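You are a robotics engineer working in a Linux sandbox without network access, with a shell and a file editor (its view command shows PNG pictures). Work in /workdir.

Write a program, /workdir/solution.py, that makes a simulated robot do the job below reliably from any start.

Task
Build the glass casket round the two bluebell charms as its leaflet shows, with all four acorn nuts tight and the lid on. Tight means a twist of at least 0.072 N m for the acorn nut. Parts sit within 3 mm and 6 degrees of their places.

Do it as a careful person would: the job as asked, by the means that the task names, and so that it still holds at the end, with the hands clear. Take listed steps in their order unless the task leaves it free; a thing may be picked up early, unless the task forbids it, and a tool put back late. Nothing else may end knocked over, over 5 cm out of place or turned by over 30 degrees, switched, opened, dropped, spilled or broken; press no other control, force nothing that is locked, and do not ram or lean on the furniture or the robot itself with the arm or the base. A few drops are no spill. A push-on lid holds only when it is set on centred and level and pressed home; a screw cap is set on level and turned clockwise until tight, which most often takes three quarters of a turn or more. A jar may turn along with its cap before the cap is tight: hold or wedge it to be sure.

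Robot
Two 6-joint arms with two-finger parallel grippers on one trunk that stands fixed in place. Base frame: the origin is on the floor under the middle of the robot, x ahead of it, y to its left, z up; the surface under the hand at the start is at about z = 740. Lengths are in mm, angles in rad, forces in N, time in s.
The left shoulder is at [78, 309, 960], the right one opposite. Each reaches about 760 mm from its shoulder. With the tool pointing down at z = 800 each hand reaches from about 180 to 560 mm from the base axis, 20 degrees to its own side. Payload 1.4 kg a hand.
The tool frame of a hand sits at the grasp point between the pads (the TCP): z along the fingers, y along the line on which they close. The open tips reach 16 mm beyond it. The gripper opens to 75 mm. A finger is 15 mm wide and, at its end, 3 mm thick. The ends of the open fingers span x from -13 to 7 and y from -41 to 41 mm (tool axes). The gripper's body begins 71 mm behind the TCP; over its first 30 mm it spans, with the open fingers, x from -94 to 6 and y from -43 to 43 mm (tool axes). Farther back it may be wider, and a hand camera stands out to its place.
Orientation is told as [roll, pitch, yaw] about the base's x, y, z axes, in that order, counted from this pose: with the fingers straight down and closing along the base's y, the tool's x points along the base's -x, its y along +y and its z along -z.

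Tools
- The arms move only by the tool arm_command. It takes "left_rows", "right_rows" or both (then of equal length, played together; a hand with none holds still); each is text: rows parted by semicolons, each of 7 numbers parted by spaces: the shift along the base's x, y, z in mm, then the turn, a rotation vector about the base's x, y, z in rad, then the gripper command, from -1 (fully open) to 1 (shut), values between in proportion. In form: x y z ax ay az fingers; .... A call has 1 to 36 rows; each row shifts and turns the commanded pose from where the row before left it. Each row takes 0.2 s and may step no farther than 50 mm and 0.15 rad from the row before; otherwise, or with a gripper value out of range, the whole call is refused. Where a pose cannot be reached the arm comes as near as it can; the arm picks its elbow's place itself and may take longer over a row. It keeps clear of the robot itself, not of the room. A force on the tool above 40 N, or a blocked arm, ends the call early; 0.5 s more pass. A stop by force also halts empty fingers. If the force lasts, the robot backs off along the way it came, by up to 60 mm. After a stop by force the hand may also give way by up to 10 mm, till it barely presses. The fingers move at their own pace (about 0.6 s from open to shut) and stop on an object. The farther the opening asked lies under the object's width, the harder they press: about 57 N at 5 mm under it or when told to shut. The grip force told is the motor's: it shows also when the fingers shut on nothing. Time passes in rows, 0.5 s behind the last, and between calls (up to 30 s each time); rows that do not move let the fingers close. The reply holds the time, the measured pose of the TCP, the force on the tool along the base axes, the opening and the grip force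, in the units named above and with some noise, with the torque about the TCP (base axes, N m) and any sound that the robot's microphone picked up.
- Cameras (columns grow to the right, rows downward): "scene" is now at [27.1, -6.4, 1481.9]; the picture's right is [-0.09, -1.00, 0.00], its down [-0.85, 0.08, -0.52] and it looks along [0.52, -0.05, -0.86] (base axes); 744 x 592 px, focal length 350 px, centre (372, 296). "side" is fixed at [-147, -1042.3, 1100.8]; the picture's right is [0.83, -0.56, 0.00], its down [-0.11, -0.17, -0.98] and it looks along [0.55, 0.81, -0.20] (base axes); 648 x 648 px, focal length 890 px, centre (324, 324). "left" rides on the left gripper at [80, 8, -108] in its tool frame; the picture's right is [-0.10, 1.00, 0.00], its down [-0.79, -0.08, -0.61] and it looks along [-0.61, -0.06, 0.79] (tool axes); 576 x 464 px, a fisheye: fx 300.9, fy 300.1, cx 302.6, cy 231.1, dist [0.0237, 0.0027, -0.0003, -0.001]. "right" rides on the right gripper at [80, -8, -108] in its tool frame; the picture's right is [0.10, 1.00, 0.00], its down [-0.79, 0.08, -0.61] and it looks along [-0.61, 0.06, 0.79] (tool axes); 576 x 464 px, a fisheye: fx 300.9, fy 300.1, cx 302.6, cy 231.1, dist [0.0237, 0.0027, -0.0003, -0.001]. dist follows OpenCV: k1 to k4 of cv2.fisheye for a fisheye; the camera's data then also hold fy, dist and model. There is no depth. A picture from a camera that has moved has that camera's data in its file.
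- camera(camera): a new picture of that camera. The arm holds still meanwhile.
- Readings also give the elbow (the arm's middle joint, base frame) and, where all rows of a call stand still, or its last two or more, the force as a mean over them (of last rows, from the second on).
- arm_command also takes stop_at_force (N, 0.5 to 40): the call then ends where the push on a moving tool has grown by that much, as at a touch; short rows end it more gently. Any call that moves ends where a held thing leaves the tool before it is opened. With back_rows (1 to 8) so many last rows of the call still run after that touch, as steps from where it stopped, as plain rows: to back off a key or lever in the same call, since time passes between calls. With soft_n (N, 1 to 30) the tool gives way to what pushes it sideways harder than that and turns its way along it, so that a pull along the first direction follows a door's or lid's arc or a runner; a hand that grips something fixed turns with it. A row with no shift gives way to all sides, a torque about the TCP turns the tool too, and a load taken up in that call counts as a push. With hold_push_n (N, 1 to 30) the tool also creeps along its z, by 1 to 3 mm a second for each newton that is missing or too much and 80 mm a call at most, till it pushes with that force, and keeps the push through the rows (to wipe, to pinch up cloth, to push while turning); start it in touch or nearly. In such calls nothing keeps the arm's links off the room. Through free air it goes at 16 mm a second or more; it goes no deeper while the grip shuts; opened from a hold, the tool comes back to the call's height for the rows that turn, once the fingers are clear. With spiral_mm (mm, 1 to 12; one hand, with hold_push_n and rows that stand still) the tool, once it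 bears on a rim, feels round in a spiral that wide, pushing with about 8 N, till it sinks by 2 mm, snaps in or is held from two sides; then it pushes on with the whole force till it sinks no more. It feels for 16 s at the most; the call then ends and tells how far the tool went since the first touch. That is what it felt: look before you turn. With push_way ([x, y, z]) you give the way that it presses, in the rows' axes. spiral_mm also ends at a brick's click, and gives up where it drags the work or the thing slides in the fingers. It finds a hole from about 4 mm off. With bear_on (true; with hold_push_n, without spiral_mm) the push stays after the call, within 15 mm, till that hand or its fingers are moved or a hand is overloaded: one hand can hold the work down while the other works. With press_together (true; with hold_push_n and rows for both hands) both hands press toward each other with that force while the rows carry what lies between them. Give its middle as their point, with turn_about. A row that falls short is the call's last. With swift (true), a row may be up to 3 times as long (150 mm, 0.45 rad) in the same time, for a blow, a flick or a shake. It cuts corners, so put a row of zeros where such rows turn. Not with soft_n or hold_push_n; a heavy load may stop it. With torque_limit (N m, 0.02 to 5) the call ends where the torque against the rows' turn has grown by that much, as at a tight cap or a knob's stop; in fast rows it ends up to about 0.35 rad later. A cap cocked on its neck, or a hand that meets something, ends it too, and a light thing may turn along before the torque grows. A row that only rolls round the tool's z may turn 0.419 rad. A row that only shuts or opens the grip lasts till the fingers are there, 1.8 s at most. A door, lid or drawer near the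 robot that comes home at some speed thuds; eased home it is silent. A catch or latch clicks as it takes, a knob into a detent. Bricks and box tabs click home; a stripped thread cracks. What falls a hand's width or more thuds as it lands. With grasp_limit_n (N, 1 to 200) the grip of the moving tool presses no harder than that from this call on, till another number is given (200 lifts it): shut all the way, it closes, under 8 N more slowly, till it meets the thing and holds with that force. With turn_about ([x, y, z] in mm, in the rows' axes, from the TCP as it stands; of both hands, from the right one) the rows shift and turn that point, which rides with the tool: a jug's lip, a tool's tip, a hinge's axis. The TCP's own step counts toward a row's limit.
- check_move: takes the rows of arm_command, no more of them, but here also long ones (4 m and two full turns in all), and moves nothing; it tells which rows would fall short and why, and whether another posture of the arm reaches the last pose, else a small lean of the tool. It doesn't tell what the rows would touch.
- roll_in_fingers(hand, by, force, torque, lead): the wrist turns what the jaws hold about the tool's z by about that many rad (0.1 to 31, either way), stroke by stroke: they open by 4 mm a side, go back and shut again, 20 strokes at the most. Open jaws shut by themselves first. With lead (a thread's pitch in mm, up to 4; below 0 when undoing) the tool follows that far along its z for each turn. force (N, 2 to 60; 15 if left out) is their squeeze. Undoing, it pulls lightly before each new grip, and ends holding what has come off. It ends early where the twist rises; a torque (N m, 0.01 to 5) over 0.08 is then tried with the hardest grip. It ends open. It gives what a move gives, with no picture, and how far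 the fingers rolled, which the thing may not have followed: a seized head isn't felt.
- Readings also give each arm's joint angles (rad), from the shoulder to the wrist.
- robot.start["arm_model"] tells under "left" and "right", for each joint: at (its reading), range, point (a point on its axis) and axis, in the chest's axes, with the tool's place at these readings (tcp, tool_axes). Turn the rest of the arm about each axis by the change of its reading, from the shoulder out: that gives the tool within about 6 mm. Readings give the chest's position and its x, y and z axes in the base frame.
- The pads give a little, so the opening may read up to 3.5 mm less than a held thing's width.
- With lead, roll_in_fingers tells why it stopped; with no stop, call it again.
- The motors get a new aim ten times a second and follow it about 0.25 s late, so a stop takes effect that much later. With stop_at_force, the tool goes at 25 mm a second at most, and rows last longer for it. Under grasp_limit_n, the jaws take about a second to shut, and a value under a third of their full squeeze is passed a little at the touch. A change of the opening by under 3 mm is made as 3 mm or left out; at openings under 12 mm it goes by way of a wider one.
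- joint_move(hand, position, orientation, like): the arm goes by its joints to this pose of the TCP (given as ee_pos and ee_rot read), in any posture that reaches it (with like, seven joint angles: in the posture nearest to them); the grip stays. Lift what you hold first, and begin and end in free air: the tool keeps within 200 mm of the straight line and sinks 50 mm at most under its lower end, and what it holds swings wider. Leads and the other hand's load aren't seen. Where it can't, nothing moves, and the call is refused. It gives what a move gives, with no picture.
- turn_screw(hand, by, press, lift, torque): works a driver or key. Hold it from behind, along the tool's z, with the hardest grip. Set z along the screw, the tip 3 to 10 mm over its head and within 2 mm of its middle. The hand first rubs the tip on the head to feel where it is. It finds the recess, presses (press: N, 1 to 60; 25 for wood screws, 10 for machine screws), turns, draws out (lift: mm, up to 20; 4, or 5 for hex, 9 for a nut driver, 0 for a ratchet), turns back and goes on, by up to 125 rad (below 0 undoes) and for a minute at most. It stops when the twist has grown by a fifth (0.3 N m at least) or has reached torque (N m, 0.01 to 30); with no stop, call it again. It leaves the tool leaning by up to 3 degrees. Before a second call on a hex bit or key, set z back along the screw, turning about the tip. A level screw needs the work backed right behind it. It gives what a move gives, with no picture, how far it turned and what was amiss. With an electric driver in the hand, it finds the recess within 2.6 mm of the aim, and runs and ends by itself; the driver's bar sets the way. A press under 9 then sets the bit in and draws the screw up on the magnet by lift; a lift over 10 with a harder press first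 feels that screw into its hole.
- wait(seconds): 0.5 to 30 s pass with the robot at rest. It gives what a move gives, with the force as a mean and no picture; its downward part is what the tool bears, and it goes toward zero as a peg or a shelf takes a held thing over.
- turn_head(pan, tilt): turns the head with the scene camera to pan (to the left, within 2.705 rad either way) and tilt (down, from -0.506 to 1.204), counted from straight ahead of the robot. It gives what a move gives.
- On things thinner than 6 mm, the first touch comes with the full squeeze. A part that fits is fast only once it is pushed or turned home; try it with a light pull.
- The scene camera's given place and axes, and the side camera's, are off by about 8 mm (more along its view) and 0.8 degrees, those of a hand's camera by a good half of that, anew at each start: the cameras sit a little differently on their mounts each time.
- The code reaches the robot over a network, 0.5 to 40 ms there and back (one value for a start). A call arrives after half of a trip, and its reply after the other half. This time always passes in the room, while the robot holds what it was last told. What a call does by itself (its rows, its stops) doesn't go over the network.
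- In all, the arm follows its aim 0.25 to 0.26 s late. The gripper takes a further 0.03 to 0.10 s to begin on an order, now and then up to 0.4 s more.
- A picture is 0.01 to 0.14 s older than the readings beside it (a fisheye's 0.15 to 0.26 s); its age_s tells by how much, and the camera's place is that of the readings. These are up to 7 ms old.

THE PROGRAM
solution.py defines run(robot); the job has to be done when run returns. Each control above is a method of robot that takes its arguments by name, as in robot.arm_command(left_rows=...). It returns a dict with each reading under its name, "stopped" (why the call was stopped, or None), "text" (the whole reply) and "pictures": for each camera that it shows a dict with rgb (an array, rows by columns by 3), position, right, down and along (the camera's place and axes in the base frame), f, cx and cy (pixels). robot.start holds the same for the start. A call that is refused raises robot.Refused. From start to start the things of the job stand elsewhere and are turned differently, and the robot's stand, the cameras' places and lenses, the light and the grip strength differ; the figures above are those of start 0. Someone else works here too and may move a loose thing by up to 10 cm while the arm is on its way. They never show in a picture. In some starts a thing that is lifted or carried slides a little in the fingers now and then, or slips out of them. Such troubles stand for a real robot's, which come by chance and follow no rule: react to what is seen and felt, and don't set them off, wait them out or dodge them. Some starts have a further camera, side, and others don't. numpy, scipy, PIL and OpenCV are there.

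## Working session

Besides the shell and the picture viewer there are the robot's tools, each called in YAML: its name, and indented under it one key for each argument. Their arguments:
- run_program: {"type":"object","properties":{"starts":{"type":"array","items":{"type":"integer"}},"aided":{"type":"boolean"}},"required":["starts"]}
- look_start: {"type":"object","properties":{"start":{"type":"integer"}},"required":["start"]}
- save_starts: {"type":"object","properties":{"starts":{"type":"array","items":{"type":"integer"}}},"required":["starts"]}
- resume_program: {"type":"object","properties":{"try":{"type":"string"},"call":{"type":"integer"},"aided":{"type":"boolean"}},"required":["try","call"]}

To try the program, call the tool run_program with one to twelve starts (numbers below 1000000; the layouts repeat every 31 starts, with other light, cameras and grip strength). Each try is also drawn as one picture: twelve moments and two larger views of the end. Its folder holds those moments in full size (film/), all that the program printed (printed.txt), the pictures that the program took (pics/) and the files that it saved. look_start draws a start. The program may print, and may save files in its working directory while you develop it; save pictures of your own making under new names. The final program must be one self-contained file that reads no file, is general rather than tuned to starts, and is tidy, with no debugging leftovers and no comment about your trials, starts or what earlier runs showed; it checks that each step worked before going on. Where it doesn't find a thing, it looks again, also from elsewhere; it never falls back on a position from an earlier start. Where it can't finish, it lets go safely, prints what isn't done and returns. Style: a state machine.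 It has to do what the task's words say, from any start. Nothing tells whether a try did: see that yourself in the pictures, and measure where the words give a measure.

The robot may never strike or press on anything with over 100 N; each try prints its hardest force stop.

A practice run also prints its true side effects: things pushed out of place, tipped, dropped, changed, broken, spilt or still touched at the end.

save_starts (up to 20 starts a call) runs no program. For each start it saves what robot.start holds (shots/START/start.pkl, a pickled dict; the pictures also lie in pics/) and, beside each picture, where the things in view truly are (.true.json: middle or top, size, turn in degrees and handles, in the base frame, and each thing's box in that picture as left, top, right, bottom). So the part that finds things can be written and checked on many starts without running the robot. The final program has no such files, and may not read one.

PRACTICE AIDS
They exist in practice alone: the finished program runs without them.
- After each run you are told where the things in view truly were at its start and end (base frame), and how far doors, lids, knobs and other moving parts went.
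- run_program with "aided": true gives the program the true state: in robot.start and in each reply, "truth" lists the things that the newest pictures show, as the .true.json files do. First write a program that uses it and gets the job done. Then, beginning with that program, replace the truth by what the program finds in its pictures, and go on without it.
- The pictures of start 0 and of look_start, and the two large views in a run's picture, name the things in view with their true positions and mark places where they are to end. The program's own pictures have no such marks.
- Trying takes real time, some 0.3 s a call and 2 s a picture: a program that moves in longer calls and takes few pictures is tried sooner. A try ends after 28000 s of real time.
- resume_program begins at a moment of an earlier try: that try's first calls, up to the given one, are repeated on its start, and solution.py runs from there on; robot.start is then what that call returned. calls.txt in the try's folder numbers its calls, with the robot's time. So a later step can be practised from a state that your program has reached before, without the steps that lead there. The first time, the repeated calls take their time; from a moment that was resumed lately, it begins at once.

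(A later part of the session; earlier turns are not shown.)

```bash
cd /workdir; cat src/g_survey.py src/h_worker.py
```

```text
# ---------------------------------------------------------------- knowing where everything is

class Lost(Trouble):
    """A part is not where it was last seen."""

    def __init__(self, thing, why="is not where it was"):
        super().__init__("the %s %s" % (thing.kind, why))
        self.thing = thing


LARGE = ("base", "cushion", "rack", "rim", "lid")
SMALL = {"charm": 2, "nut": 4}
HEAD_VIEWS = ((0, 0.95), (-0.4, 1.05), (0.4, 1.05), (0, 0.7))
LEAST_SCORE = {"charm": 0.27, "nut": 0.8}


class Surveyor(Rig):
    """Finds the large things with the head's camera, and the small ones with those of the hands."""

    def __init__(self, robot):
        super().__init__(robot)
        self.head_error = np.eye(4)

    @property
    def base(self):
        return self.scene.one("base")

    def carrier(self, thing):
        return next((other for other in self.scene.things if thing in other.parts), None)

    def nearest_arm(self, place):
        return min(self.arms, key=lambda arm: arm.distance(place))

    def head_view(self, pan, tilt):
        for arm in self.arms:
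            if not arm.parked:
                arm.park()
        self.call("turn_head", pan=pan, tilt=tilt)
        view = View(self.robot.camera(camera="scene")["pictures"]["scene"])
        view.pose = self.head_error @ view.pose
        return view

    def take_stock(self):
        for angles in HEAD_VIEWS:
            found = lay_out(self.head_view(*angles))
            missing = [kind for kind in LARGE if not found.all(kind)]
            if not missing:
                self.scene.things, self.scene.outline = found.things, found.outline
                return
        raise Trouble("not found: " + ", ".join(missing))

    def calibrate_arms(self):
        """Calibrates both arms, and brings what only the head has seen into line with what they saw."""
        large = self.scene.all(*LARGE)
        surveyed = {thing: thing.pose for thing in self.scene.things}
        outline = np.c_[self.scene.outline, np.zeros(len(self.scene.outline))]
        for arm in self.arms:
            calibrate(self, arm, [self.base] + sorted(set(large) - {self.base}, key=lambda thing: arm.distance(thing.place))[:2])
            seen = [thing for thing in large if thing.anchor is not None]
            if len(seen) < 2:
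                raise Trouble("the %s hand's camera does not find the parts" % arm.name)
            change = rigid_match(np.array([surveyed[thing][:3, 3] for thing in seen]), np.array([thing.place for thing in seen]))
            for thing in self.scene.things:
                if thing.anchor is None and thing.kind != "slab" and self.carrier(thing) is None:
                    thing.put(change @ surveyed[thing])
            self.scene.outline = apply(change, outline)[:, :2].astype(np.float32)
        self.head_error = change @ self.head_error
        self.scene.one("rim board").put(shift(z=TABLE - self.scene.one("rim").place[2]) @ self.scene.one("rim").pose)

    def review(self, angles=HEAD_VIEWS[0], radius=150):
        """Finds anew, with the head's camera, the large things that have been moved. Gives the picture."""
        view, held = self.head_view(*angles), [arm.held for arm in self.arms]
        for thing in self.scene.all(*LARGE):
            if thing in held or self.carrier(thing) is not None:
                continue
            others = [other for other in self.scene.things if other not in (thing, *thing.parts)
                      and other.kind not in (*SMALL, "rim board")]
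            chart, paint = chart_of(self.scene, view, others, 0), paint_of(thing)
            here, fit = chart.locate(paint, thing.pose, 12, 0.08), chart.locate(paint, thing.pose, radius, np.pi / 2)
            say('   review', thing.kind, here.score, fit.score, dif(thing.pose, fit.pose))
            if fit.score > max(here.score + 0.12, 0.4):
                thing.put(fit.pose)
                thing.anchor = None
                if thing.kind == "rim" and norm((thing.place - self.scene.one("rim board").place)[:2]) > 40:
                    thing.put(chart.locate(paint, shift(z=TABLE - thing.place[2]) @ thing.pose, 20, 0.1).pose)
        return view

    def overviews(self, arm):
        """Poses from which a hand's camera looks down on the table."""
        poses = [hand_pose(shoulder(arm.side) + rz(azimuth) @ (r, 0, z), azimuth + turn, tilt)
                 for azimuth in np.arange(-40, 81, 15) * DEG * -arm.side for r in (240, 330, 420, 510) for z in (-40, 60)
                 for turn in (0, 1.3, -1.3) for tilt in (0, 0.3)]
        return [T for T in poses if arm.spare(T) > SPARE and T[0, 3] > 200 and arm.room(T) > 30]

    def is_new(self, kind, place, but=None, share=1.0):
        return all(norm((thing.middle - place)[:2]) > share * (14, 26, 30)[(thing.kind, kind).count("charm")]
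                   for thing in self.scene.all(*SMALL) if thing is not but)

    def strangers(self, view, but=None, close=True):
        """Nuts and charms in a picture that are not known yet, as (kind, place); and the view that was searched."""
        low = self.scene.all(*SMALL, "nut board")
        chart = chart_of(self.scene, view, [thing for thing in self.scene.things if thing not in low], 3 if close else 1)
        for board in self.scene.all("nut board") if close else ():
            fit = refine([chart.view.showing(40 * chart.tints["table"])], board.shape, board.pose, (3, 3, 0.01, 1e-4, 1e-4, 0.01), 4)
            board.pose = fit.pose if fit.score > 0.3 else board.pose
        return [(kind, place) for _, kind, place in chart.small_things(close) if abs(place[1]) < 560
                and self.scene.free_around(place[None], low)[0] > 1 and self.is_new(kind, place, but)], chart.view

    def missing(self):
        return [kind for kind, count in SMALL.items() for _ in range(count - len(self.scene.all(kind)))]

    def search_table(self, centre):
        """Looks over the table, first near that place, until all charms and nuts are known."""
        found, blanks = self.strangers(self.review(), close=False)[0], []
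        spots = GRID[self.scene.free_around(GRID, self.scene.all(*SMALL, "nut board")) > 4]
        weight = 1 / (1 + (norm(spots - centre[:2], axis=1) / 150) ** 2)
        poses = [(arm, T) for arm in self.arms if arm.held is None for T in self.overviews(arm)]

        def overlooked(view, margin):
            return np.all([overlooks(view, spots + margin * corner) for corner in CORNERS], axis=0)

        def gain(arm, T):
            arm.open_view.pose = T @ arm.mount
            return weight[overlooked(arm.open_view, 8)].sum() * (0.6 if arm.parked else 1)

        for k in range(14):
            say('overview', k, [(k, p[:2].round()) for k, p in found])
            for kind, place in found:
                fresh = self.is_new(kind, place) and sum(norm(place - blank) < 20 for blank in blanks) < 2
                if self.missing() and fresh and not self.take_in(kind, place):
                    blanks.append(place)
            if not self.missing():
                return
            if k == 6:
                found = self.strangers(self.review(HEAD_VIEWS[1]), close=False)[0]
                continue
            arm, T = poses.pop(np.argmax([gain(*entry) for entry in poses]))
            arm.grip = -1.0
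            arm.travel(T)
            found, view = self.strangers(arm.look())
            weight[overlooked(arm.open_view, 8)] *= 0.3
            weight[overlooked(view, 14)] *= 0.1
        raise Trouble("not found: a " + " and a ".join(self.missing()))

    def take_in(self, kind, place):
        """Studies what may be a charm or nut, and keeps it if it is one."""
        thing = self.scene.add(kind, flat(*place[:2], levels_at(self.scene, place, 0.1)[-1], 0))
        try:
            self.study(thing, SMALL)
        except Lost:
            self.scene.things.remove(thing)
            return False
        kin = [other for other in self.scene.all(thing.kind) if other is not thing]
        if len(kin) == SMALL[thing.kind]:
            # One too many: one of the others has been moved since it was seen.
            loose = [other for other in kin if self.carrier(other) is None]
            self.scene.things.remove(min(loose or [thing], key=lambda other: norm(other.place - thing.place)))
        return True

    def study(self, thing, kinds=()):
        """Looks at a charm or nut from two sides, to tell how it lies and which of the kinds it is."""
        views, free = [], [arm for arm in self.arms if arm.held is None]
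        for turn in (0.7, -0.9):
            _, T, arm = min(((*arm.overlook(thing.middle, turn), arm) for arm in free),
                            key=lambda way: way[0] + 0.1 * way[2].distance(thing.middle) + 1000 * bool(views and way[2] is not views[0].arm))
            if T is None:
                raise Lost(thing, "cannot be looked at")
            arm.grip = -1.0
            arm.travel(T)
            views.append(arm.look())
            place, spread = thing.middle, 8
            if len(views) == 1 or not thing.studied:
                near = [other for _, other in self.strangers(views[-1], thing)[0] if norm(other - place) < 45]
                place, spread = min(near, key=lambda other: norm(other - thing.middle), default=place), 18
            thing.studied, hope = False, 0
            for kind in kinds or [thing.kind]:
                fit = (fit_nut if kind == "nut" else fit_charm)(views, place, levels_at(self.scene, place, spread + 6), spread)
                say('   study', arm.name[0], kind, fit.score, fit.pose is not None and show(fit.pose), place[:2].round())
                hope = max(hope, fit.score / LEAST_SCORE[kind])
                if fit.score > LEAST_SCORE[kind] and self.is_new(kind, fit.pose[:3, 3], thing, 0.6):
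                    thing.become(kind, fit.pose)
                    thing.studied = True
                    break
            if hope < 0.5:
                break
        if not thing.studied:
            raise Lost(thing)


# ---------------------------------------------------------------- fetching and seating parts

RADIUS = {"cushion": 58, "lid": 66, "charm": 36, "nut": 22}


class Worker(Surveyor):
    """Handles single parts, looking before each grasp and each fit."""

    site = None

    def confirm(self, view, thing):
        """Corrects a part's pose by a look from just above it. Tells how far off it was."""
        before, carrier = thing.pose, self.carrier(thing)
        if carrier is not None:
            found = sight(self, view, carrier) or sight(self, view, carrier, within=110)
            spread = (2, 0.3, 0.05, 0.01, 0.002, 0.005) if "pane" in thing.kind else (1, 1, 0.3, 0.01, 0.01, 0.02)
            fit = refine([view], thing.shape, thing.pose, spread, 4, axes=thing.pose[:3, :3])
            say('   confirm', thing.kind, fit.score, dif(thing.pose, fit.pose))
            if not found:
                raise Lost(carrier)
            thing.pose, found = fit.pose, fit.score > 0.2
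        elif thing.kind == "nut":
            match, move = outline_match(view.brass(), thing.pose, span_of(view, thing.middle, 6))
            sight_line = view.ray(view.pixel(thing.middle) + move) @ view.pose[:3, :3].T
            miss = np.cross(sight_line, np.cross(view.pose[:3, 3] - thing.middle, sight_line))
            say('   confirm nut', match, miss)
            thing.pose, found = shift(*miss[:2]) @ thing.pose, match > 0.35
        elif thing.kind == "charm":
            view = view.lit(thing.place)
            start = slide(view, thing.shape, [thing.pose], span_of(view, thing.middle, 6), True)
            fit = best(refine([view], thing.shape, T, (20, 20, 0.2, 0.002, 0.002, 0.03), 3) for T in start)
            say('   confirm charm', fit.score, fit.pose is not None and dif(thing.pose, fit.pose))
            found = fit.score > 0.18
            thing.pose = fit.pose if found else thing.pose
        else:
            found = sight(self, view, thing, 25)
        if not found:
            raise Lost(thing)
        return norm(thing.place - before[:3, 3])

    def take_hold(self, thing, plan):
        arm, grip = plan.arm, plan.grip
        say('take', thing.kind, arm.name, 'tilt', round(grip.tilt / DEG), 'cost', plan.cost, show(thing.pose), '->', show(plan.target))
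        arm.grip = 1 - grip.opening / 37.5
        for _ in range(3):
            arm.travel(above(arm, thing.pose @ grip.pose, {"nut": 28, "charm": 28, "rack": 60}.get(thing.kind, 42)))
            if self.confirm(arm.look(), thing) < 8:
                break
        if arm.spare(thing.pose @ grip.pose) < 3:
            raise Trouble("the %s is out of reach" % thing.kind)
        grasp(arm, thing, grip)
        arm.plan, arm.origin = plan, thing.pose
        return arm

    def fetch(self, thing, plan):
        """Picks a part up the way that the plan says, and lifts it clear."""
        arm, carrier = self.take_hold(thing, plan), self.carrier(thing)
        if carrier is not None:
            del carrier.parts[thing]
            carrier.anchor = None
        arm.rise(30)
        self.still_held(arm)
        return arm

    def still_held(self, arm):
        if arm.gap < arm.width - min(3, 0.6 * arm.width) and not (arm.held.kind == "nut" and arm.gap > 10):
            thing, arm.held = arm.held, None
            raise Lost(thing, "slipped out of the fingers")

    def check_hold(self, arm, view, loose=1.0):
        """Corrects the pose of the held part in the fingers."""
        self.still_held(arm)
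        thing, T = arm.held, arm.pose @ arm.hold
        if "pane" in thing.kind:
            return
        spread = {"nut": (2, 0.3, 0.15, 0.002, 0.02, 0.002), "charm": (2, 0.5, 0.3, 0.01, 0.03, 0.03)}
        spread, axes = np.array(spread.get(thing.kind, (3, 1, 3, 0.03, 0.05, 0.02))) * loose, arm.pose[:3, :3]
        view = view.brass() if thing.kind == "nut" else view
        fit = refine([view], thing.shape, T, spread, 6, axes=axes)
        if thing.kind not in SMALL and (fit.score < 0.45 or loose > 1):
            pads = arm.pose @ shift(1, 0, 13)
            turns = [pads @ pose(ry(a)) @ inv(pads) @ T for a in np.arange(-24, 25, 3) * DEG]
            fit = best([fit] + [refine([view], thing.shape, start, spread, 6, axes=axes) for start in turns])
        say('   hold', thing.kind, fit.score, fit.count, dif(arm.hold, inv(arm.pose) @ fit.pose))
        if fit.score > 0.2:
            arm.hold = inv(arm.pose) @ fit.pose

    def set_down(self, arm, target):
        """Sets the held part on the table or its board."""
        thing = arm.held
        arm.travel(above(arm, target @ inv(arm.hold), 25))
        self.still_held(arm)
        if thing.kind not in SMALL:
            self.check_hold(arm, arm.look(), 1 + (thing.kind == "rim"))
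            if arm.spare(target @ inv(arm.hold)) < 5 or arm.room(target @ inv(arm.hold), table=False) < -3:
                arm.hold = inv(arm.plan.grip.pose)
            arm.settle(above(arm, target @ inv(arm.hold), 10), (1.5, 1.5, 4), 1.5 * DEG, 3)
        say('   down', press_down(arm, target @ inv(arm.hold), 0))
        release(arm, arm.plan.grip.opening)
        if thing.kind not in SMALL:
            thing.put(flat(*thing.place[:2], target[2, 3], heading(thing.pose)))
        thing.studied = False

    def shift_to(self, thing, chosen):
        if chosen is None:
            raise Trouble("no way to move the " + thing.kind)
        self.set_down(self.fetch(thing, chosen), chosen.target)

    def line_up(self, arm, seat, height, within, holder=None):
        """Brings the held part to that height over its seat in the casket, by looks."""
        holder = holder or self.base

        def goal(z):
            return shift(z=z) @ holder.pose @ seat @ inv(arm.hold)

        arm.travel(arm.within_reach(goal(height + 14)))
        for k in range(4):
            view = arm.look()
            self.check_hold(arm, view)
            if not sight(self, view, holder, 12 if k == 0 else 5, 0.25):
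                raise Lost(holder)
            miss = between(arm.pose @ arm.hold, goal(height) @ arm.hold)
            say('   miss', miss[:3], miss[3:] / DEG)
            if k and norm(miss[:2]) < within and abs(miss[5]) < within / 60:
                break
            if k == 0:
                arm.glide(goal(height + 1), pace=6, hold=1)
            arm.settle(goal(height), (0.6 * within, 0.6 * within, 1.5), within / 90, 8)
            arm.send([], hold=1)
        return goal(0)

    def lay_in(self, arm, seat, within):
        """Lowers the held part into a shallow seat."""
        goal = self.line_up(arm, seat, 4.5, within)
        self.base.anchor = None
        say('   lay', press_down(arm, goal, 0), dif(goal, arm.pose))

    def insert(self, arm, seat, entry, within, press=3.0, holder=None):
        """Slides the held part to its seat. `entry` is how far above it the part begins to go in."""
        for _ in range(3):
            goal = self.line_up(arm, seat, entry + 2.5, within, holder)
            (holder or self.base).anchor, inside = None, shift(z=entry - 3) @ goal
            short = press_down(arm, inside, 1, beyond=1)
            say('   entry', short, dif(inside, arm.pose))
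            for radius in (2.0, 3.5):
                if short > 0.5:
                    wiggle(arm, radius)
                    short = press_down(arm, inside, 2, beyond=1, follow=False)
                    say('   wiggle', short, dif(inside, arm.pose))
            if short <= 0.5:
                short = press_down(arm, goal, press)
                say('   end', short, dif(goal, arm.pose))
                if short < 2:
                    return
            arm.rise(entry + 14 + goal[2, 3] - arm.pose[2, 3], 6)
        raise Trouble("the %s does not go to its seat" % arm.held.kind)

    def leave_in_casket(self, arm, seat, opening):
        """Lets go of the held part, and looks how far it is from its seat: shift and turn along the casket's axes."""
        thing = arm.held
        release(arm, opening, 50)
        self.base.parts[thing] = seat
        arm.send([], hold=1)
        view = arm.look()
        if not sight(self, view, self.base, 12, 0.25):
            raise Lost(self.base)
        spread = (1, 1, 3, 0.02, 0.02, 0.005) if "pane" in thing.kind else (3, 3, 1, 0.03, 0.03, 0.08)
        starts = [thing.pose] + (slide(view, thing.shape, [thing.pose], 12, True) if thing.kind in ("charm", "cushion") else [])
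        fit = best(refine([view.lit(thing.place)], thing.shape, T, spread, 6) for T in starts)
        miss = between(seat, inv(self.base.pose) @ fit.pose)
        say('   left', thing.kind, fit.score, miss[:3], miss[3:] / DEG)
        if fit.score < 0.18:
            del self.base.parts[thing]
            raise Lost(thing)
        thing.pose = fit.pose
        return miss

    def put_back(self, arm):
        """Returns the held part to where it can lie."""
        thing = arm.held
        if "pane" in thing.kind:
            rack = self.scene.one("rack")
            self.insert(arm, thing.groove, 12, 0.9, 1, rack)
            release(arm, 14)
            rack.parts[thing] = thing.groove
        elif thing.kind == "rack":
            release(arm, arm.plan.grip.opening, 60)
        elif arm.origin[2, 3] < TABLE + 19 and self.base.distance(arm.origin[None, :3, 3])[0] > 5 or thing is self.base:
            self.set_down(arm, arm.origin)
        else:
            T = arm.origin @ inv(arm.hold)
            poses = [T for T, _ in self.resting_poses(thing) if reach_cost(arm, T @ inv(arm.hold)) < 5 and arm.room(T @ inv(arm.hold), table=False) > 5]
            if not poses:
                raise Trouble("no place to put the %s down" % thing.kind)
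            self.set_down(arm, poses[0])

    def spots(self, thing, count=24):
        """Free places on the table that lie well for the arms, with what speaks against each."""
        radius, free = RADIUS.get(thing.kind, 78), self.scene.free_around(GRID, [thing])
        casket = self.site or self.base
        free = np.minimum(free, casket.distance(np.c_[GRID, np.full(len(GRID), TABLE + 4)]) - 25)
        near, far = np.sort([norm(GRID - shoulder(arm.side)[:2], axis=1) for arm in self.arms], axis=0)
        cost = (np.maximum(near - 380, 0) + np.maximum(260 - near, 0)) / 25 + np.maximum(far - 400, 0) / 150
        cost += np.maximum(radius + 20 - free, 0) / 5
        cost[free < radius] = np.inf
        found = []
        for _ in range(count):
            i = cost.argmin()
            if cost[i] < np.inf:
                found.append((GRID[i], cost[i]))
                cost[norm(GRID - GRID[i], axis=1) < 30] = np.inf
        return found

    def resting_poses(self, thing, ways=None):
        """Poses on the table, with their costs; with `ways`, those from which one of these leads on."""
        lies = thing.kind == "nut" and slant(thing.pose) > 0.5
        poses = [(lying(spot, yaw, TABLE) if lies else flat(*spot, TABLE, yaw), cost)
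                 for spot, cost in self.spots(thing) for yaw in np.arange(12) * np.pi / 6]
        poses = [(T, cost + (0 if ways is None else onward_cost(ways, T))) for T, cost in poses]
        return sorted((entry for entry in poses if entry[1] < np.inf), key=lambda entry: entry[1])

    def put_aside(self, thing):
        if thing.kind in SMALL and not thing.studied:
            self.study(thing)
        self.shift_to(thing, plan(self, thing, self.resting_poses(thing)))

    def plan_for(self, thing, seats, choices=None):
        """A plan that takes a part to one of its seats in the casket, if need be after laying it down elsewhere."""
        targets = [(self.base.pose @ seat, 0) for seat in seats]
        for k in range(4):
            if thing.kind in SMALL and not thing.studied and self.carrier(thing) is None:
                self.study(thing)
            chosen = plan(self, thing, targets, choices)
            if chosen is not None and (chosen.cost < 20 + 10 * k or self.carrier(thing) is not None):
                return chosen
            staging = plan(self, thing, self.resting_poses(thing, endings(self, thing, targets, choices or grips(thing))))
            if staging is not None:
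                self.shift_to(thing, staging)
            elif chosen is not None:
                return chosen
            else:
                self.free(thing)
        raise Trouble("no way to bring the %s to its seat" % thing.kind)
```

```bash
cd /workdir; cat src/i_reach.py t3.py layouts.py dev/dbg.py build.py dev/x14.py
```

```text
# ---------------------------------------------------------------- things beyond reach

def hook_pose(place, direction, bar, aside, pitch, margin):
    """Pose of the rim round a place, with one bar on the table `margin` beyond it and the rest pitched up."""
    inner, half = (31, 51) if bar % 2 else (51, 31)
    edge = flat(*place[:2], TABLE + 0.5, direction) @ shift(margin + 13, aside * (half - margin))
    return edge @ pose(ry(pitch)) @ shift(-inner - 13) @ pose(rz(-bar * np.pi / 2))


class Gatherer(Worker):
    """Brings into reach what lies too far: small things with the rim as a rake, panes by sliding their rack."""

    def free(self, thing):
        """Makes a thing that cannot be picked up as it lies easier to get at."""
        loose = [other for other in self.scene.all("cushion", "lid", *SMALL) if other is not thing and self.carrier(other) is None]
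        for other in sorted(loose, key=lambda other: norm(other.place - thing.place))[:3]:
            if pick_cost(self, other) < np.inf and pick_cost(self, thing, [other]) < pick_cost(self, thing) - 5:
                return self.put_aside(other)
        if thing.kind not in SMALL or self.carrier(self.scene.one("rim")) is not None:
            raise Trouble("the %s cannot be reached" % thing.kind)
        self.rake(thing)

    def free_run(self, arm, thing, direction):
        """The places through which a small thing can be drawn in that direction."""
        radius = 18 if thing.kind == "charm" else 10
        ignore = self.scene.all(*SMALL) + self.scene.all("nut board") * bool(thing.corners()[:, 2].max() > TABLE + 17)
        run = thing.middle + np.outer(np.arange(0, 161, 8), rz(direction)[:, 0])
        room = self.scene.free_around(run, ignore)
        stop = (room < min(radius + 4, room[0] - 1)) | (np.array([arm.distance(p) for p in run]) < 570)
        return run[:np.r_[stop, True].argmax()]

    def rake_path(self, arm, grip, thing, start, run):
        """The rim's poses while it draws a thing along the run, as far as rim and hand stay clear."""
        skin, small, path, lift = Thing("rim", None).skin(), self.scene.all("rim", *SMALL), [], 0
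        highest = 10 if thing.corners()[:, 2].max() > TABLE + 17 else 1.5
        for place in run:
            T = shift(*(place - run[0])) @ start
            while self.scene.clearance(apply(shift(z=lift) @ T, skin), small, table=False) < 1 and lift <= highest:
                lift += 1
            T = shift(z=lift) @ T
            hand = placed(arm.side, T @ grip.pose, hand_points(13))
            if lift > highest or self.scene.clearance(hand, small, table=False) < 1.5 or arm.spare(T @ grip.pose) < 8:
                break
            path.append(T)
        return path

    def plan_rake(self, thing):
        """The best way to drop the rim over a thing and draw it nearer: a plan, and the rim's path."""
        rim, arm, radius = self.scene.one("rim"), self.nearest_arm(thing.middle), 17 if thing.kind == "charm" else 9
        outward, skin, starts = arm.azimuth(thing.middle), rim.skin(), []
        for grip in rake_grips():
            T = rim.pose @ grip.pose
            cost = reach_cost(arm, T) + room_cost(arm, T, grip.opening, rim, self.scene.all("rim board"))
            bars = [bar for bar in range(4) if rz(bar * np.pi / 2)[:, 0] @ grip.pose[:3, 3] < 0 and cost < np.inf]
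            for bar, turn, aside, pitch, margin in itertools.product(
                    bars, np.arange(-48, 49, 8) * DEG, (-1, 0, 1), np.arange(0, 19, 3) * DEG, (3.5, 6, 10)):
                start = hook_pose(thing.middle, outward + turn, bar, aside, pitch, radius + margin)
                total = cost + reach_cost(arm, start @ grip.pose) * 1.5 + 25 / margin + 10 * pitch
                if total < np.inf and apply(start @ grip.pose, BULK_POINTS)[:, 2].min() > TABLE + 7:
                    starts.append((total, grip, start, outward + turn, margin))
        runs = {k: self.free_run(arm, thing, outward + np.pi + k * 8 * DEG) for k in range(-7, 8)}
        chosen, route, least = None, None, np.inf
        for cost, grip, start, direction, margin in sorted(starts, key=lambda entry: entry[0]):
            if cost >= least:
                break
            landing = apply(start, skin)
            room = min(self.scene.clearance(landing, [rim, thing], table=False),
                       self.scene.clearance(landing, self.scene.all("rim", "nut board", "rim board", *SMALL), table=False) - 4)
            if room < 1:
                continue
            cost += max(4 - room, 0) + 4 * (thing.distance(landing).min() < 1)
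            for k, run in runs.items():
                askew = abs(outward + k * 8 * DEG - direction)
                if askew > 25 * DEG or len(run) < 4 or cost + 8 * askew + max(arm.distance(run[-1]) - 610, 0) / 3 >= least:
                    continue
                path = self.rake_path(arm, grip, thing, start, run)
                end = run[max(len(path) - 2, 0)]
                total = cost + 8 * askew + max(arm.distance(end) - 610, 0) / 3
                if len(path) > 3 and total < least:
                    chosen, route, least = Plan(arm, grip, start, total), (path, end), total
        return chosen, route

    def rake(self, thing):
        rim = self.scene.one("rim")
        chosen, route = self.plan_rake(thing)
        if chosen is None:
            raise Trouble("the %s cannot be raked" % thing.kind)
        path, end = route
        arm = self.fetch(rim, chosen)
        arm.travel(above(arm, path[0] @ inv(arm.hold), 30))
        self.check_hold(arm, arm.look(), 2)
        goals = [T @ inv(arm.hold) for T in path]
        if arm.spare(goals[0]) < 4:
            goals = [T @ chosen.grip.pose for T in path]
        arm.settle(shift(z=15) @ goals[0], (1.5, 1.5, 3), 1.0 * DEG, 5)
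        say('   rake over', dif(goals[0], arm.pose), arm.spare(goals[0]))
        press_down(arm, goals[0], 0, beyond=1.5)
        say('   rake down', dif(goals[0], arm.pose)); arm.send([], hold=1); arm.look()
        for goal in goals[1:]:
            if arm.glide(shift(z=-1.5) @ goal, hold=0):
                break
        say('   rake end', dif(goals[-1], arm.pose)); arm.send([], hold=1); arm.look()
        arm.nudge(4 * unit(path[0][:3, 3] - path[-1][:3, 3]), hold=0)
        arm.rise(35)
        thing.put(shift(*(end - thing.middle)) @ thing.pose)
        for other in self.scene.all(*SMALL):
            other.studied &= norm(other.place - thing.place) > 150
        self.set_down(arm, arm.origin)
        self.study(thing)

    def rack_cost(self, rack, T):
        """What speaks against sliding the rack to a pose."""
        step, footprint = between(rack.pose, T), np.array(frame(65, 95, 0, 16))
        way = [moved(rack.pose, step * u) for u in np.linspace(0, 1, 7)[1:]]
        points = np.vstack([apply(A, footprint) for A in way]) + 4 * UP
        now = self.scene.clearance(apply(rack.pose, footprint) + 4 * UP, [rack, *rack.parts], table=False)
        room = self.scene.clearance(points, [rack, *rack.parts], table=False)
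        if room < min(4, now - 1) or self.scene.inside([T[:3, 3]])[0] < 55:
            return np.inf
        return max(15 - room, 0) / 3 + max(-self.scene.inside(apply(T, footprint)).min(), 0) / 8

    def plan_rack(self):
        """A plan that slides the rack to where the panes that are left can be picked up."""
        rack, targets, least = self.scene.one("rack"), [], np.inf
        pane = max(rack.parts, key=lambda pane: self.nearest_arm(pane.place).distance(pane.place))
        steps = itertools.product(range(-180, 21, 10), range(-150, 151, 15), [0], [0], [0], np.arange(-48, 49, 12) * DEG)
        for cost, step in sorted(((norm(step[:2]) / 12 + 8 * abs(step[5]), step) for step in steps)):
            T = moved(rack.pose, np.array(step))
            there = T @ rack.parts[pane]
            arm = self.nearest_arm(there[:3, 3])
            if cost < least + 3 and arm.distance(there[:3, 3]) < 625:
                cost += min(grip.cost + 2 * reach_cost(arm, there @ grip.pose) for grip in grips(pane))
                cost += self.rack_cost(rack, T) if cost < least + 3 else np.inf
                if cost < np.inf:
                    targets.append((T, cost))
                    least = min(least, cost)
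        chosen = plan(self, rack, targets, rail_grips())
        if chosen is None:
            inward = self.nearest_arm(rack.place).azimuth(rack.place) + np.pi
            targets = [shift(*45 * rz(inward + a)[:, 0]) @ rack.pose for a in (0, 0.3, -0.3, 0.6, -0.6)]
            chosen = plan(self, rack, [(T, self.rack_cost(rack, T) + k) for k, T in enumerate(targets)],
                          [grip for lean in (8, -8) for grip in rail_grips(lean * DEG)])
        return chosen

    def plan_rack_home(self):
        rack = self.scene.one("rack")
        step = between(self.rack_home, rack.pose)
        targets = [moved(self.rack_home, step * (*[min(left / norm(step[:3]), 1)] * 3, 0, 0, 0)) for left in (0, 12, 24, 34)]
        return plan(self, rack, [(T, 2 * k + min(self.rack_cost(rack, T), 50)) for k, T in enumerate(targets)], rail_grips())

    def slide_rack(self, chosen):
        rack = self.scene.one("rack")
        if chosen is None:
            raise Trouble("no way to slide the rack")
        arm = self.take_hold(rack, chosen)
        start, goal = arm.pose, chosen.target @ inv(arm.hold)
        step = between(start, goal)
        count = int(max(norm(step[:3]) / 15, abs(step[5]) / 0.1)) + 1
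        for u in np.r_[np.arange(1, count + 1) / count, 1]:
            if arm.glide(moved(start, step * u), pace=5, hold=0) or norm(arm.aim[:3, 3] - arm.reading[:3, 3]) > 18:
                break
        say('   slid', dif(goal, arm.pose), arm.force)
        release(arm, chosen.grip.opening, 65)
        rack.put(flat(*rack.place[:2], TABLE, heading(rack.pose)))
        arm.send([], hold=1)
        if not sight(self, arm.look(), rack, 25):
            raise Lost(rack)
from layouts import *
for s in map(int,sys.argv[1:]):
    w=layout(s,Gatherer);sc=w.scene;w.base.put(flat(360,40,740,np.pi/2))
    for t in sc.all('cushion','lid'): sc.things.remove(t)
    for t in sc.all('nut','charm'):
        if w.right.distance(t.middle)<630 or w.left.distance(t.middle)<630: continue
        c=pick_cost(w,t);t0=time.time();msg='%d %s %d pick %.0f'%(s,t.kind,w.right.distance(t.middle),c)
        if c>25:
            p,r=w.plan_rake(t)
            if p:
                g=p.grip;T=p.target@g.pose
                msg+=' RAKE cost %.0f grip(%d %d) tilt %d spare %d/%d pitch %d -> %d n%d'%(p.cost,*g.pose[:2,3],g.tilt/DEG,p.arm.spare(sc.one('rim').pose@g.pose),p.arm.spare(T),slant(p.target)/DEG,w.right.distance(r[1]),len(r[0]))
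                t.put(shift(*(r[1]-t.middle))@t.pose);msg+=' pick %.0f'%pick_cost(w,t)
            else: msg+=' NO RAKE'
        print(msg,'%.0fs'%(time.time()-t0))
from sv import *
import builtins
def say(*a): pass
import lib; lib.say=say
def truth_layout(s):
    seen={}
    for f in sorted(glob.glob(f'/workdir/shots/{s}/pics/*.true.json')):
        for t in json.load(open(f))['things']: seen[(t['name'],tuple(t['centre']))]=t
    return list(seen.values())
def make(s):
    t=truth_layout(s);sc=true_things(t)
    st=pickle.load(open(f'/workdir/shots/{s}/start.pkl','rb'));v=View(st['pictures']['scene'])
    f=lay_out(v)
    both=[k for k in('base','cushion','lid','rim') if f.all(k) and sc.all(k) and norm(f.one(k).place-sc.one(k).place)<40]
    ch=rigid_match(np.array([f.one(k).place for k in both]),np.array([sc.one(k).place for k in both])) if len(both)>1 else np.eye(4)
    out=[(x.kind,x.pose) for x in sc.things]+[(x.kind,ch@x.pose) for x in f.all('leaflet','wall','bead board')]+[('slab',np.eye(4))]
    return out,apply(ch,np.c_[f.outline,0*f.outline[:,0]])[:,:2].astype(np.float32),len(both)
class FakeRobot:
    def __init__(s): s.start=pickle.load(open('/workdir/shots/0/start.pkl','rb'))
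_L={}
def layout(s,cls=None):
    if not _L: _L.update(pickle.load(open('/workdir/layouts.pkl','rb')))
    w=(cls or Worker)(FakeRobot());things,w.scene.outline,_=_L[s]
    for k,T in things:
        if k=='charm': T=T@shift(-9)*1.0
        w.scene.add(k,T.copy())
    R=w.scene.one('rack');R.parts={p:inv(R.pose)@p.pose for p in w.scene.all('long pane','short pane')}
    return w
if __name__=='__main__':
    from multiprocessing import Pool
    r=dict(enumerate(Pool(8).map(make,range(31))));pickle.dump(r,open('/workdir/layouts.pkl','wb'))
    for s,(th,o,n) in r.items():
        ks=[k for k,_ in th];print(s,n,'L',ks.count('leaflet'),'B',ks.count('bead board'),'n',ks.count('nut'),'c',ks.count('charm'),'p',sum('pane' in k for k in ks),end=' | ')
import pickle, time, traceback, io, base64, zlib
np.set_printoptions(precision=2, suppress=True, linewidth=170)
LOG=[]
CALLS=[0]
def say(*a): print('[%d]'%CALLS[0],*[np.round(x,2) if isinstance(x,(float,np.floating)) else x for x in a])
def show(T): return '(%.1f %.1f %.1f yaw %.1f slant %.1f)'%(*T[:3,3],heading(T)/DEG,slant(T)/DEG)
def dif(A,B):
    e=between(A,B);return '(%.2f %.2f %.2f | %.2f %.2f %.2f)'%(*e[:3],*e[3:]/DEG)
class Spy:
    def __init__(s,r): s.r=r; s.start=r.start; s.Refused=r.Refused; s.last_truth=None; s.see(r.start)
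    def see(s,rep):
        if rep.get('truth'): s.last_truth=rep['truth']
    def __getattr__(s,n):
        def f(**k):
            CALLS[0]+=1
            rep=getattr(s.r,n)(**k); s.see(rep)
            if rep.get('stopped'): say('STOP',n,rep['stopped'])
            if 'sound' in rep.get('text','') or 'hear' in rep.get('text',''): say('SOUND',[l for l in rep['text'].split('\n') if 'sound' in l or 'hear' in l])
            return rep
        return f
_look=Arm.look
def look(self,*a,**k):
    v=_look(self,*a,**k); v.index=CALLS[0]
    LOG.append(dict(index=v.index,arm=self.name,q=v.q,slack=v.slack,gap=v.gap,pose=v.pose,tool=self.pose,mount=self.mount,errors=self.errors.copy(),lens={k:x for k,x in v.picture.items()},
        things=[(t.kind,t.pose.copy()) for t in self.scene.things],hold=self.hold,truth=self.rig.robot.last_truth))
    LOG[-1]['lens']['rgb']=cv2.imencode('.png',v.rgb)[1]
    return v
Arm.look=look
def dump(): pickle.dump(LOG,open('log.pkl','wb'))
class _P(pickle.Pickler):
    def persistent_id(s,o):
        if isinstance(o,type) and globals().get(o.__name__) is o: return o.__name__
        if isinstance(o,Spy): return '!robot'
        if isinstance(o,View): return ('!view',{k:v for k,v in o.picture.items() if k!='rgb'},cv2.imencode('.png',o.hidden)[1].tobytes())
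def checkpoint(name,obj):
    f=io.BytesIO();_P(f).dump((CALLS[0],obj));open('ck_%s.pkl'%name,'wb').write(f.getvalue());say('CHECKPOINT',name)
def blank(lens,h):
    h=cv2.imdecode(np.frombuffer(h,np.uint8),0);v=View({**lens,'rgb':np.zeros(h.shape+(3,),np.uint8)});v.hidden=h;return v
def restore(robot,data=None):
    class U(pickle.Unpickler):
        def persistent_load(s,i): return robot if i=='!robot' else None if i=='!none' else blank(*i[1:]) if type(i) is tuple else globals()[i]
    CALLS[0],obj=U(io.BytesIO(data or zlib.decompress(base64.b64decode(RESUME)))).load();return obj
def truth_of(robot,name): return [t for t in robot.last_truth if t['name']==name]
def truth_survey(rig):
    robot=rig.robot;sc=rig.scene
    for a in rig.arms: a.swing([hand_pose((230,470*a.side,970),.7*a.side)]);a.parked=True
    rig.call('turn_head',pan=0,tilt=.95);robot.camera(camera='scene')
    for n,k,z in(('casket base','base',740),('casket rim','rim',757),('casket lid','lid',740),('velvet cushion','cushion',740),('casket rim','rim board',740),('acorn board','nut board',740)):
        for t in truth_of(robot,n): sc.add(k,flat(*t['centre'][:2],z,(t['yaw']+90*(k=='nut board'))*DEG))
    ps=sorted(truth_of(robot,'long pane')+truth_of(robot,'short pane'),key=lambda t:t['centre'][0])
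    c=np.mean([t['centre'] for t in ps],0);R=sc.add('rack',flat(*c[:2],740,ps[0]['yaw']*DEG))
    for k,t in enumerate(ps): R.parts[sc.add(t['name'],R.pose@shift(0,(k-1.5)*48,8))]=shift(0,(k-1.5)*48,8)
    for t in truth_of(robot,'bluebell charm'):
        T=flat(*t['centre'][:2],t['centre'][2]-6,t['yaw']*DEG+np.pi/2);sc.add('charm',T)
    for t in truth_of(robot,'acorn nut'):
        sc.add('nut',shift(*t['centre'])@pose(rz(t['yaw']*DEG)@rx(t['tilt']*DEG))@shift(z=-9))
def guarded(f):
    def run(robot):
        t0=time.time()
        try: f(Spy(robot))
        except Exception: print(traceback.format_exc()[-600:])
        finally: dump();say('real time',time.time()-t0)
    return run
MOVES=[]
_send=Arm.send
def send(self,aims,hold=2,**o):
    q0=self.q;r=_send(self,aims,hold,**o)
    MOVES.append(dict(call=CALLS[0],arm=self.name,known=self.aim_known,q0=q0,q=self.q,qa=inverse(self.side,self.aim)[0],n=len(aims),hold=hold,force=self.force,pose=self.pose,gap=self.gap,opt=o));return r
Arm.send=send
_dump=dump
def dump(): _dump();pickle.dump(MOVES,open('moves.pkl','wb'))
_sight=sight
def sight(rig,view,thing,*a,**k):
    old=thing.pose;an=thing.anchor;r=_sight(rig,view,thing,*a,**k)
    if not QUIET or not r: say('sight',view.arm.name,thing.kind,r,dif(old,thing.pose),an,thing.anchor)
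    return r
QUIET=False
_say=say
DETAIL=[]
def say(*a):
    line='[%d] '%CALLS[0]+' '.join(str(np.round(x,2) if isinstance(x,(float,np.floating)) else x) for x in a)
    DETAIL.append(line)
    if not QUIET: print(line)
def tell(*a): say(*a);QUIET and print(DETAIL[-1])
_dump2=dump
def dump(): _dump2();open('detail.txt','w').write('\n'.join(DETAIL)+'\n')
def sight(rig,view,thing,*a,**k):
    old=thing.pose;an=thing.anchor;r=_sight(rig,view,thing,*a,**k);say('sight',view.arm.name,thing.kind,r,dif(old,thing.pose),an,thing.anchor);return r
import sys,glob,base64,zlib,pickle,pickletools
src=''.join(open(f).read() for f in sorted(glob.glob('/workdir/src/*.py')))
extra=''
for n in sys.argv[1:]:
    if n.endswith('.pkl'):
        d=open(n,'rb').read();extra+='\nRESUME=%r\n'%base64.b64encode(zlib.compress(d))
        print('call',next(a for op,a,_ in pickletools.genops(d) if op.name.startswith('BININT')))
    elif '=' in n: extra+='\n'+n+'\n'
    else: extra+='\n\n'+open('/workdir/dev/'+n+'.py').read()
open('/workdir/solution.py','w').write(src+extra)
compile(src+extra,'solution.py','exec')
@guarded
def run(robot):
    w=Worker(robot);w.take_stock();truth=robot.last_truth;pickle.dump(truth,open('truth.pkl','wb'))
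    w.calibrate_arms();
    try: w.search_table(w.scene.one('nut board').place)
    finally:
        checkpoint('survey',w);tell(len(w.scene.all('nut')),len(w.scene.all('charm')))
```

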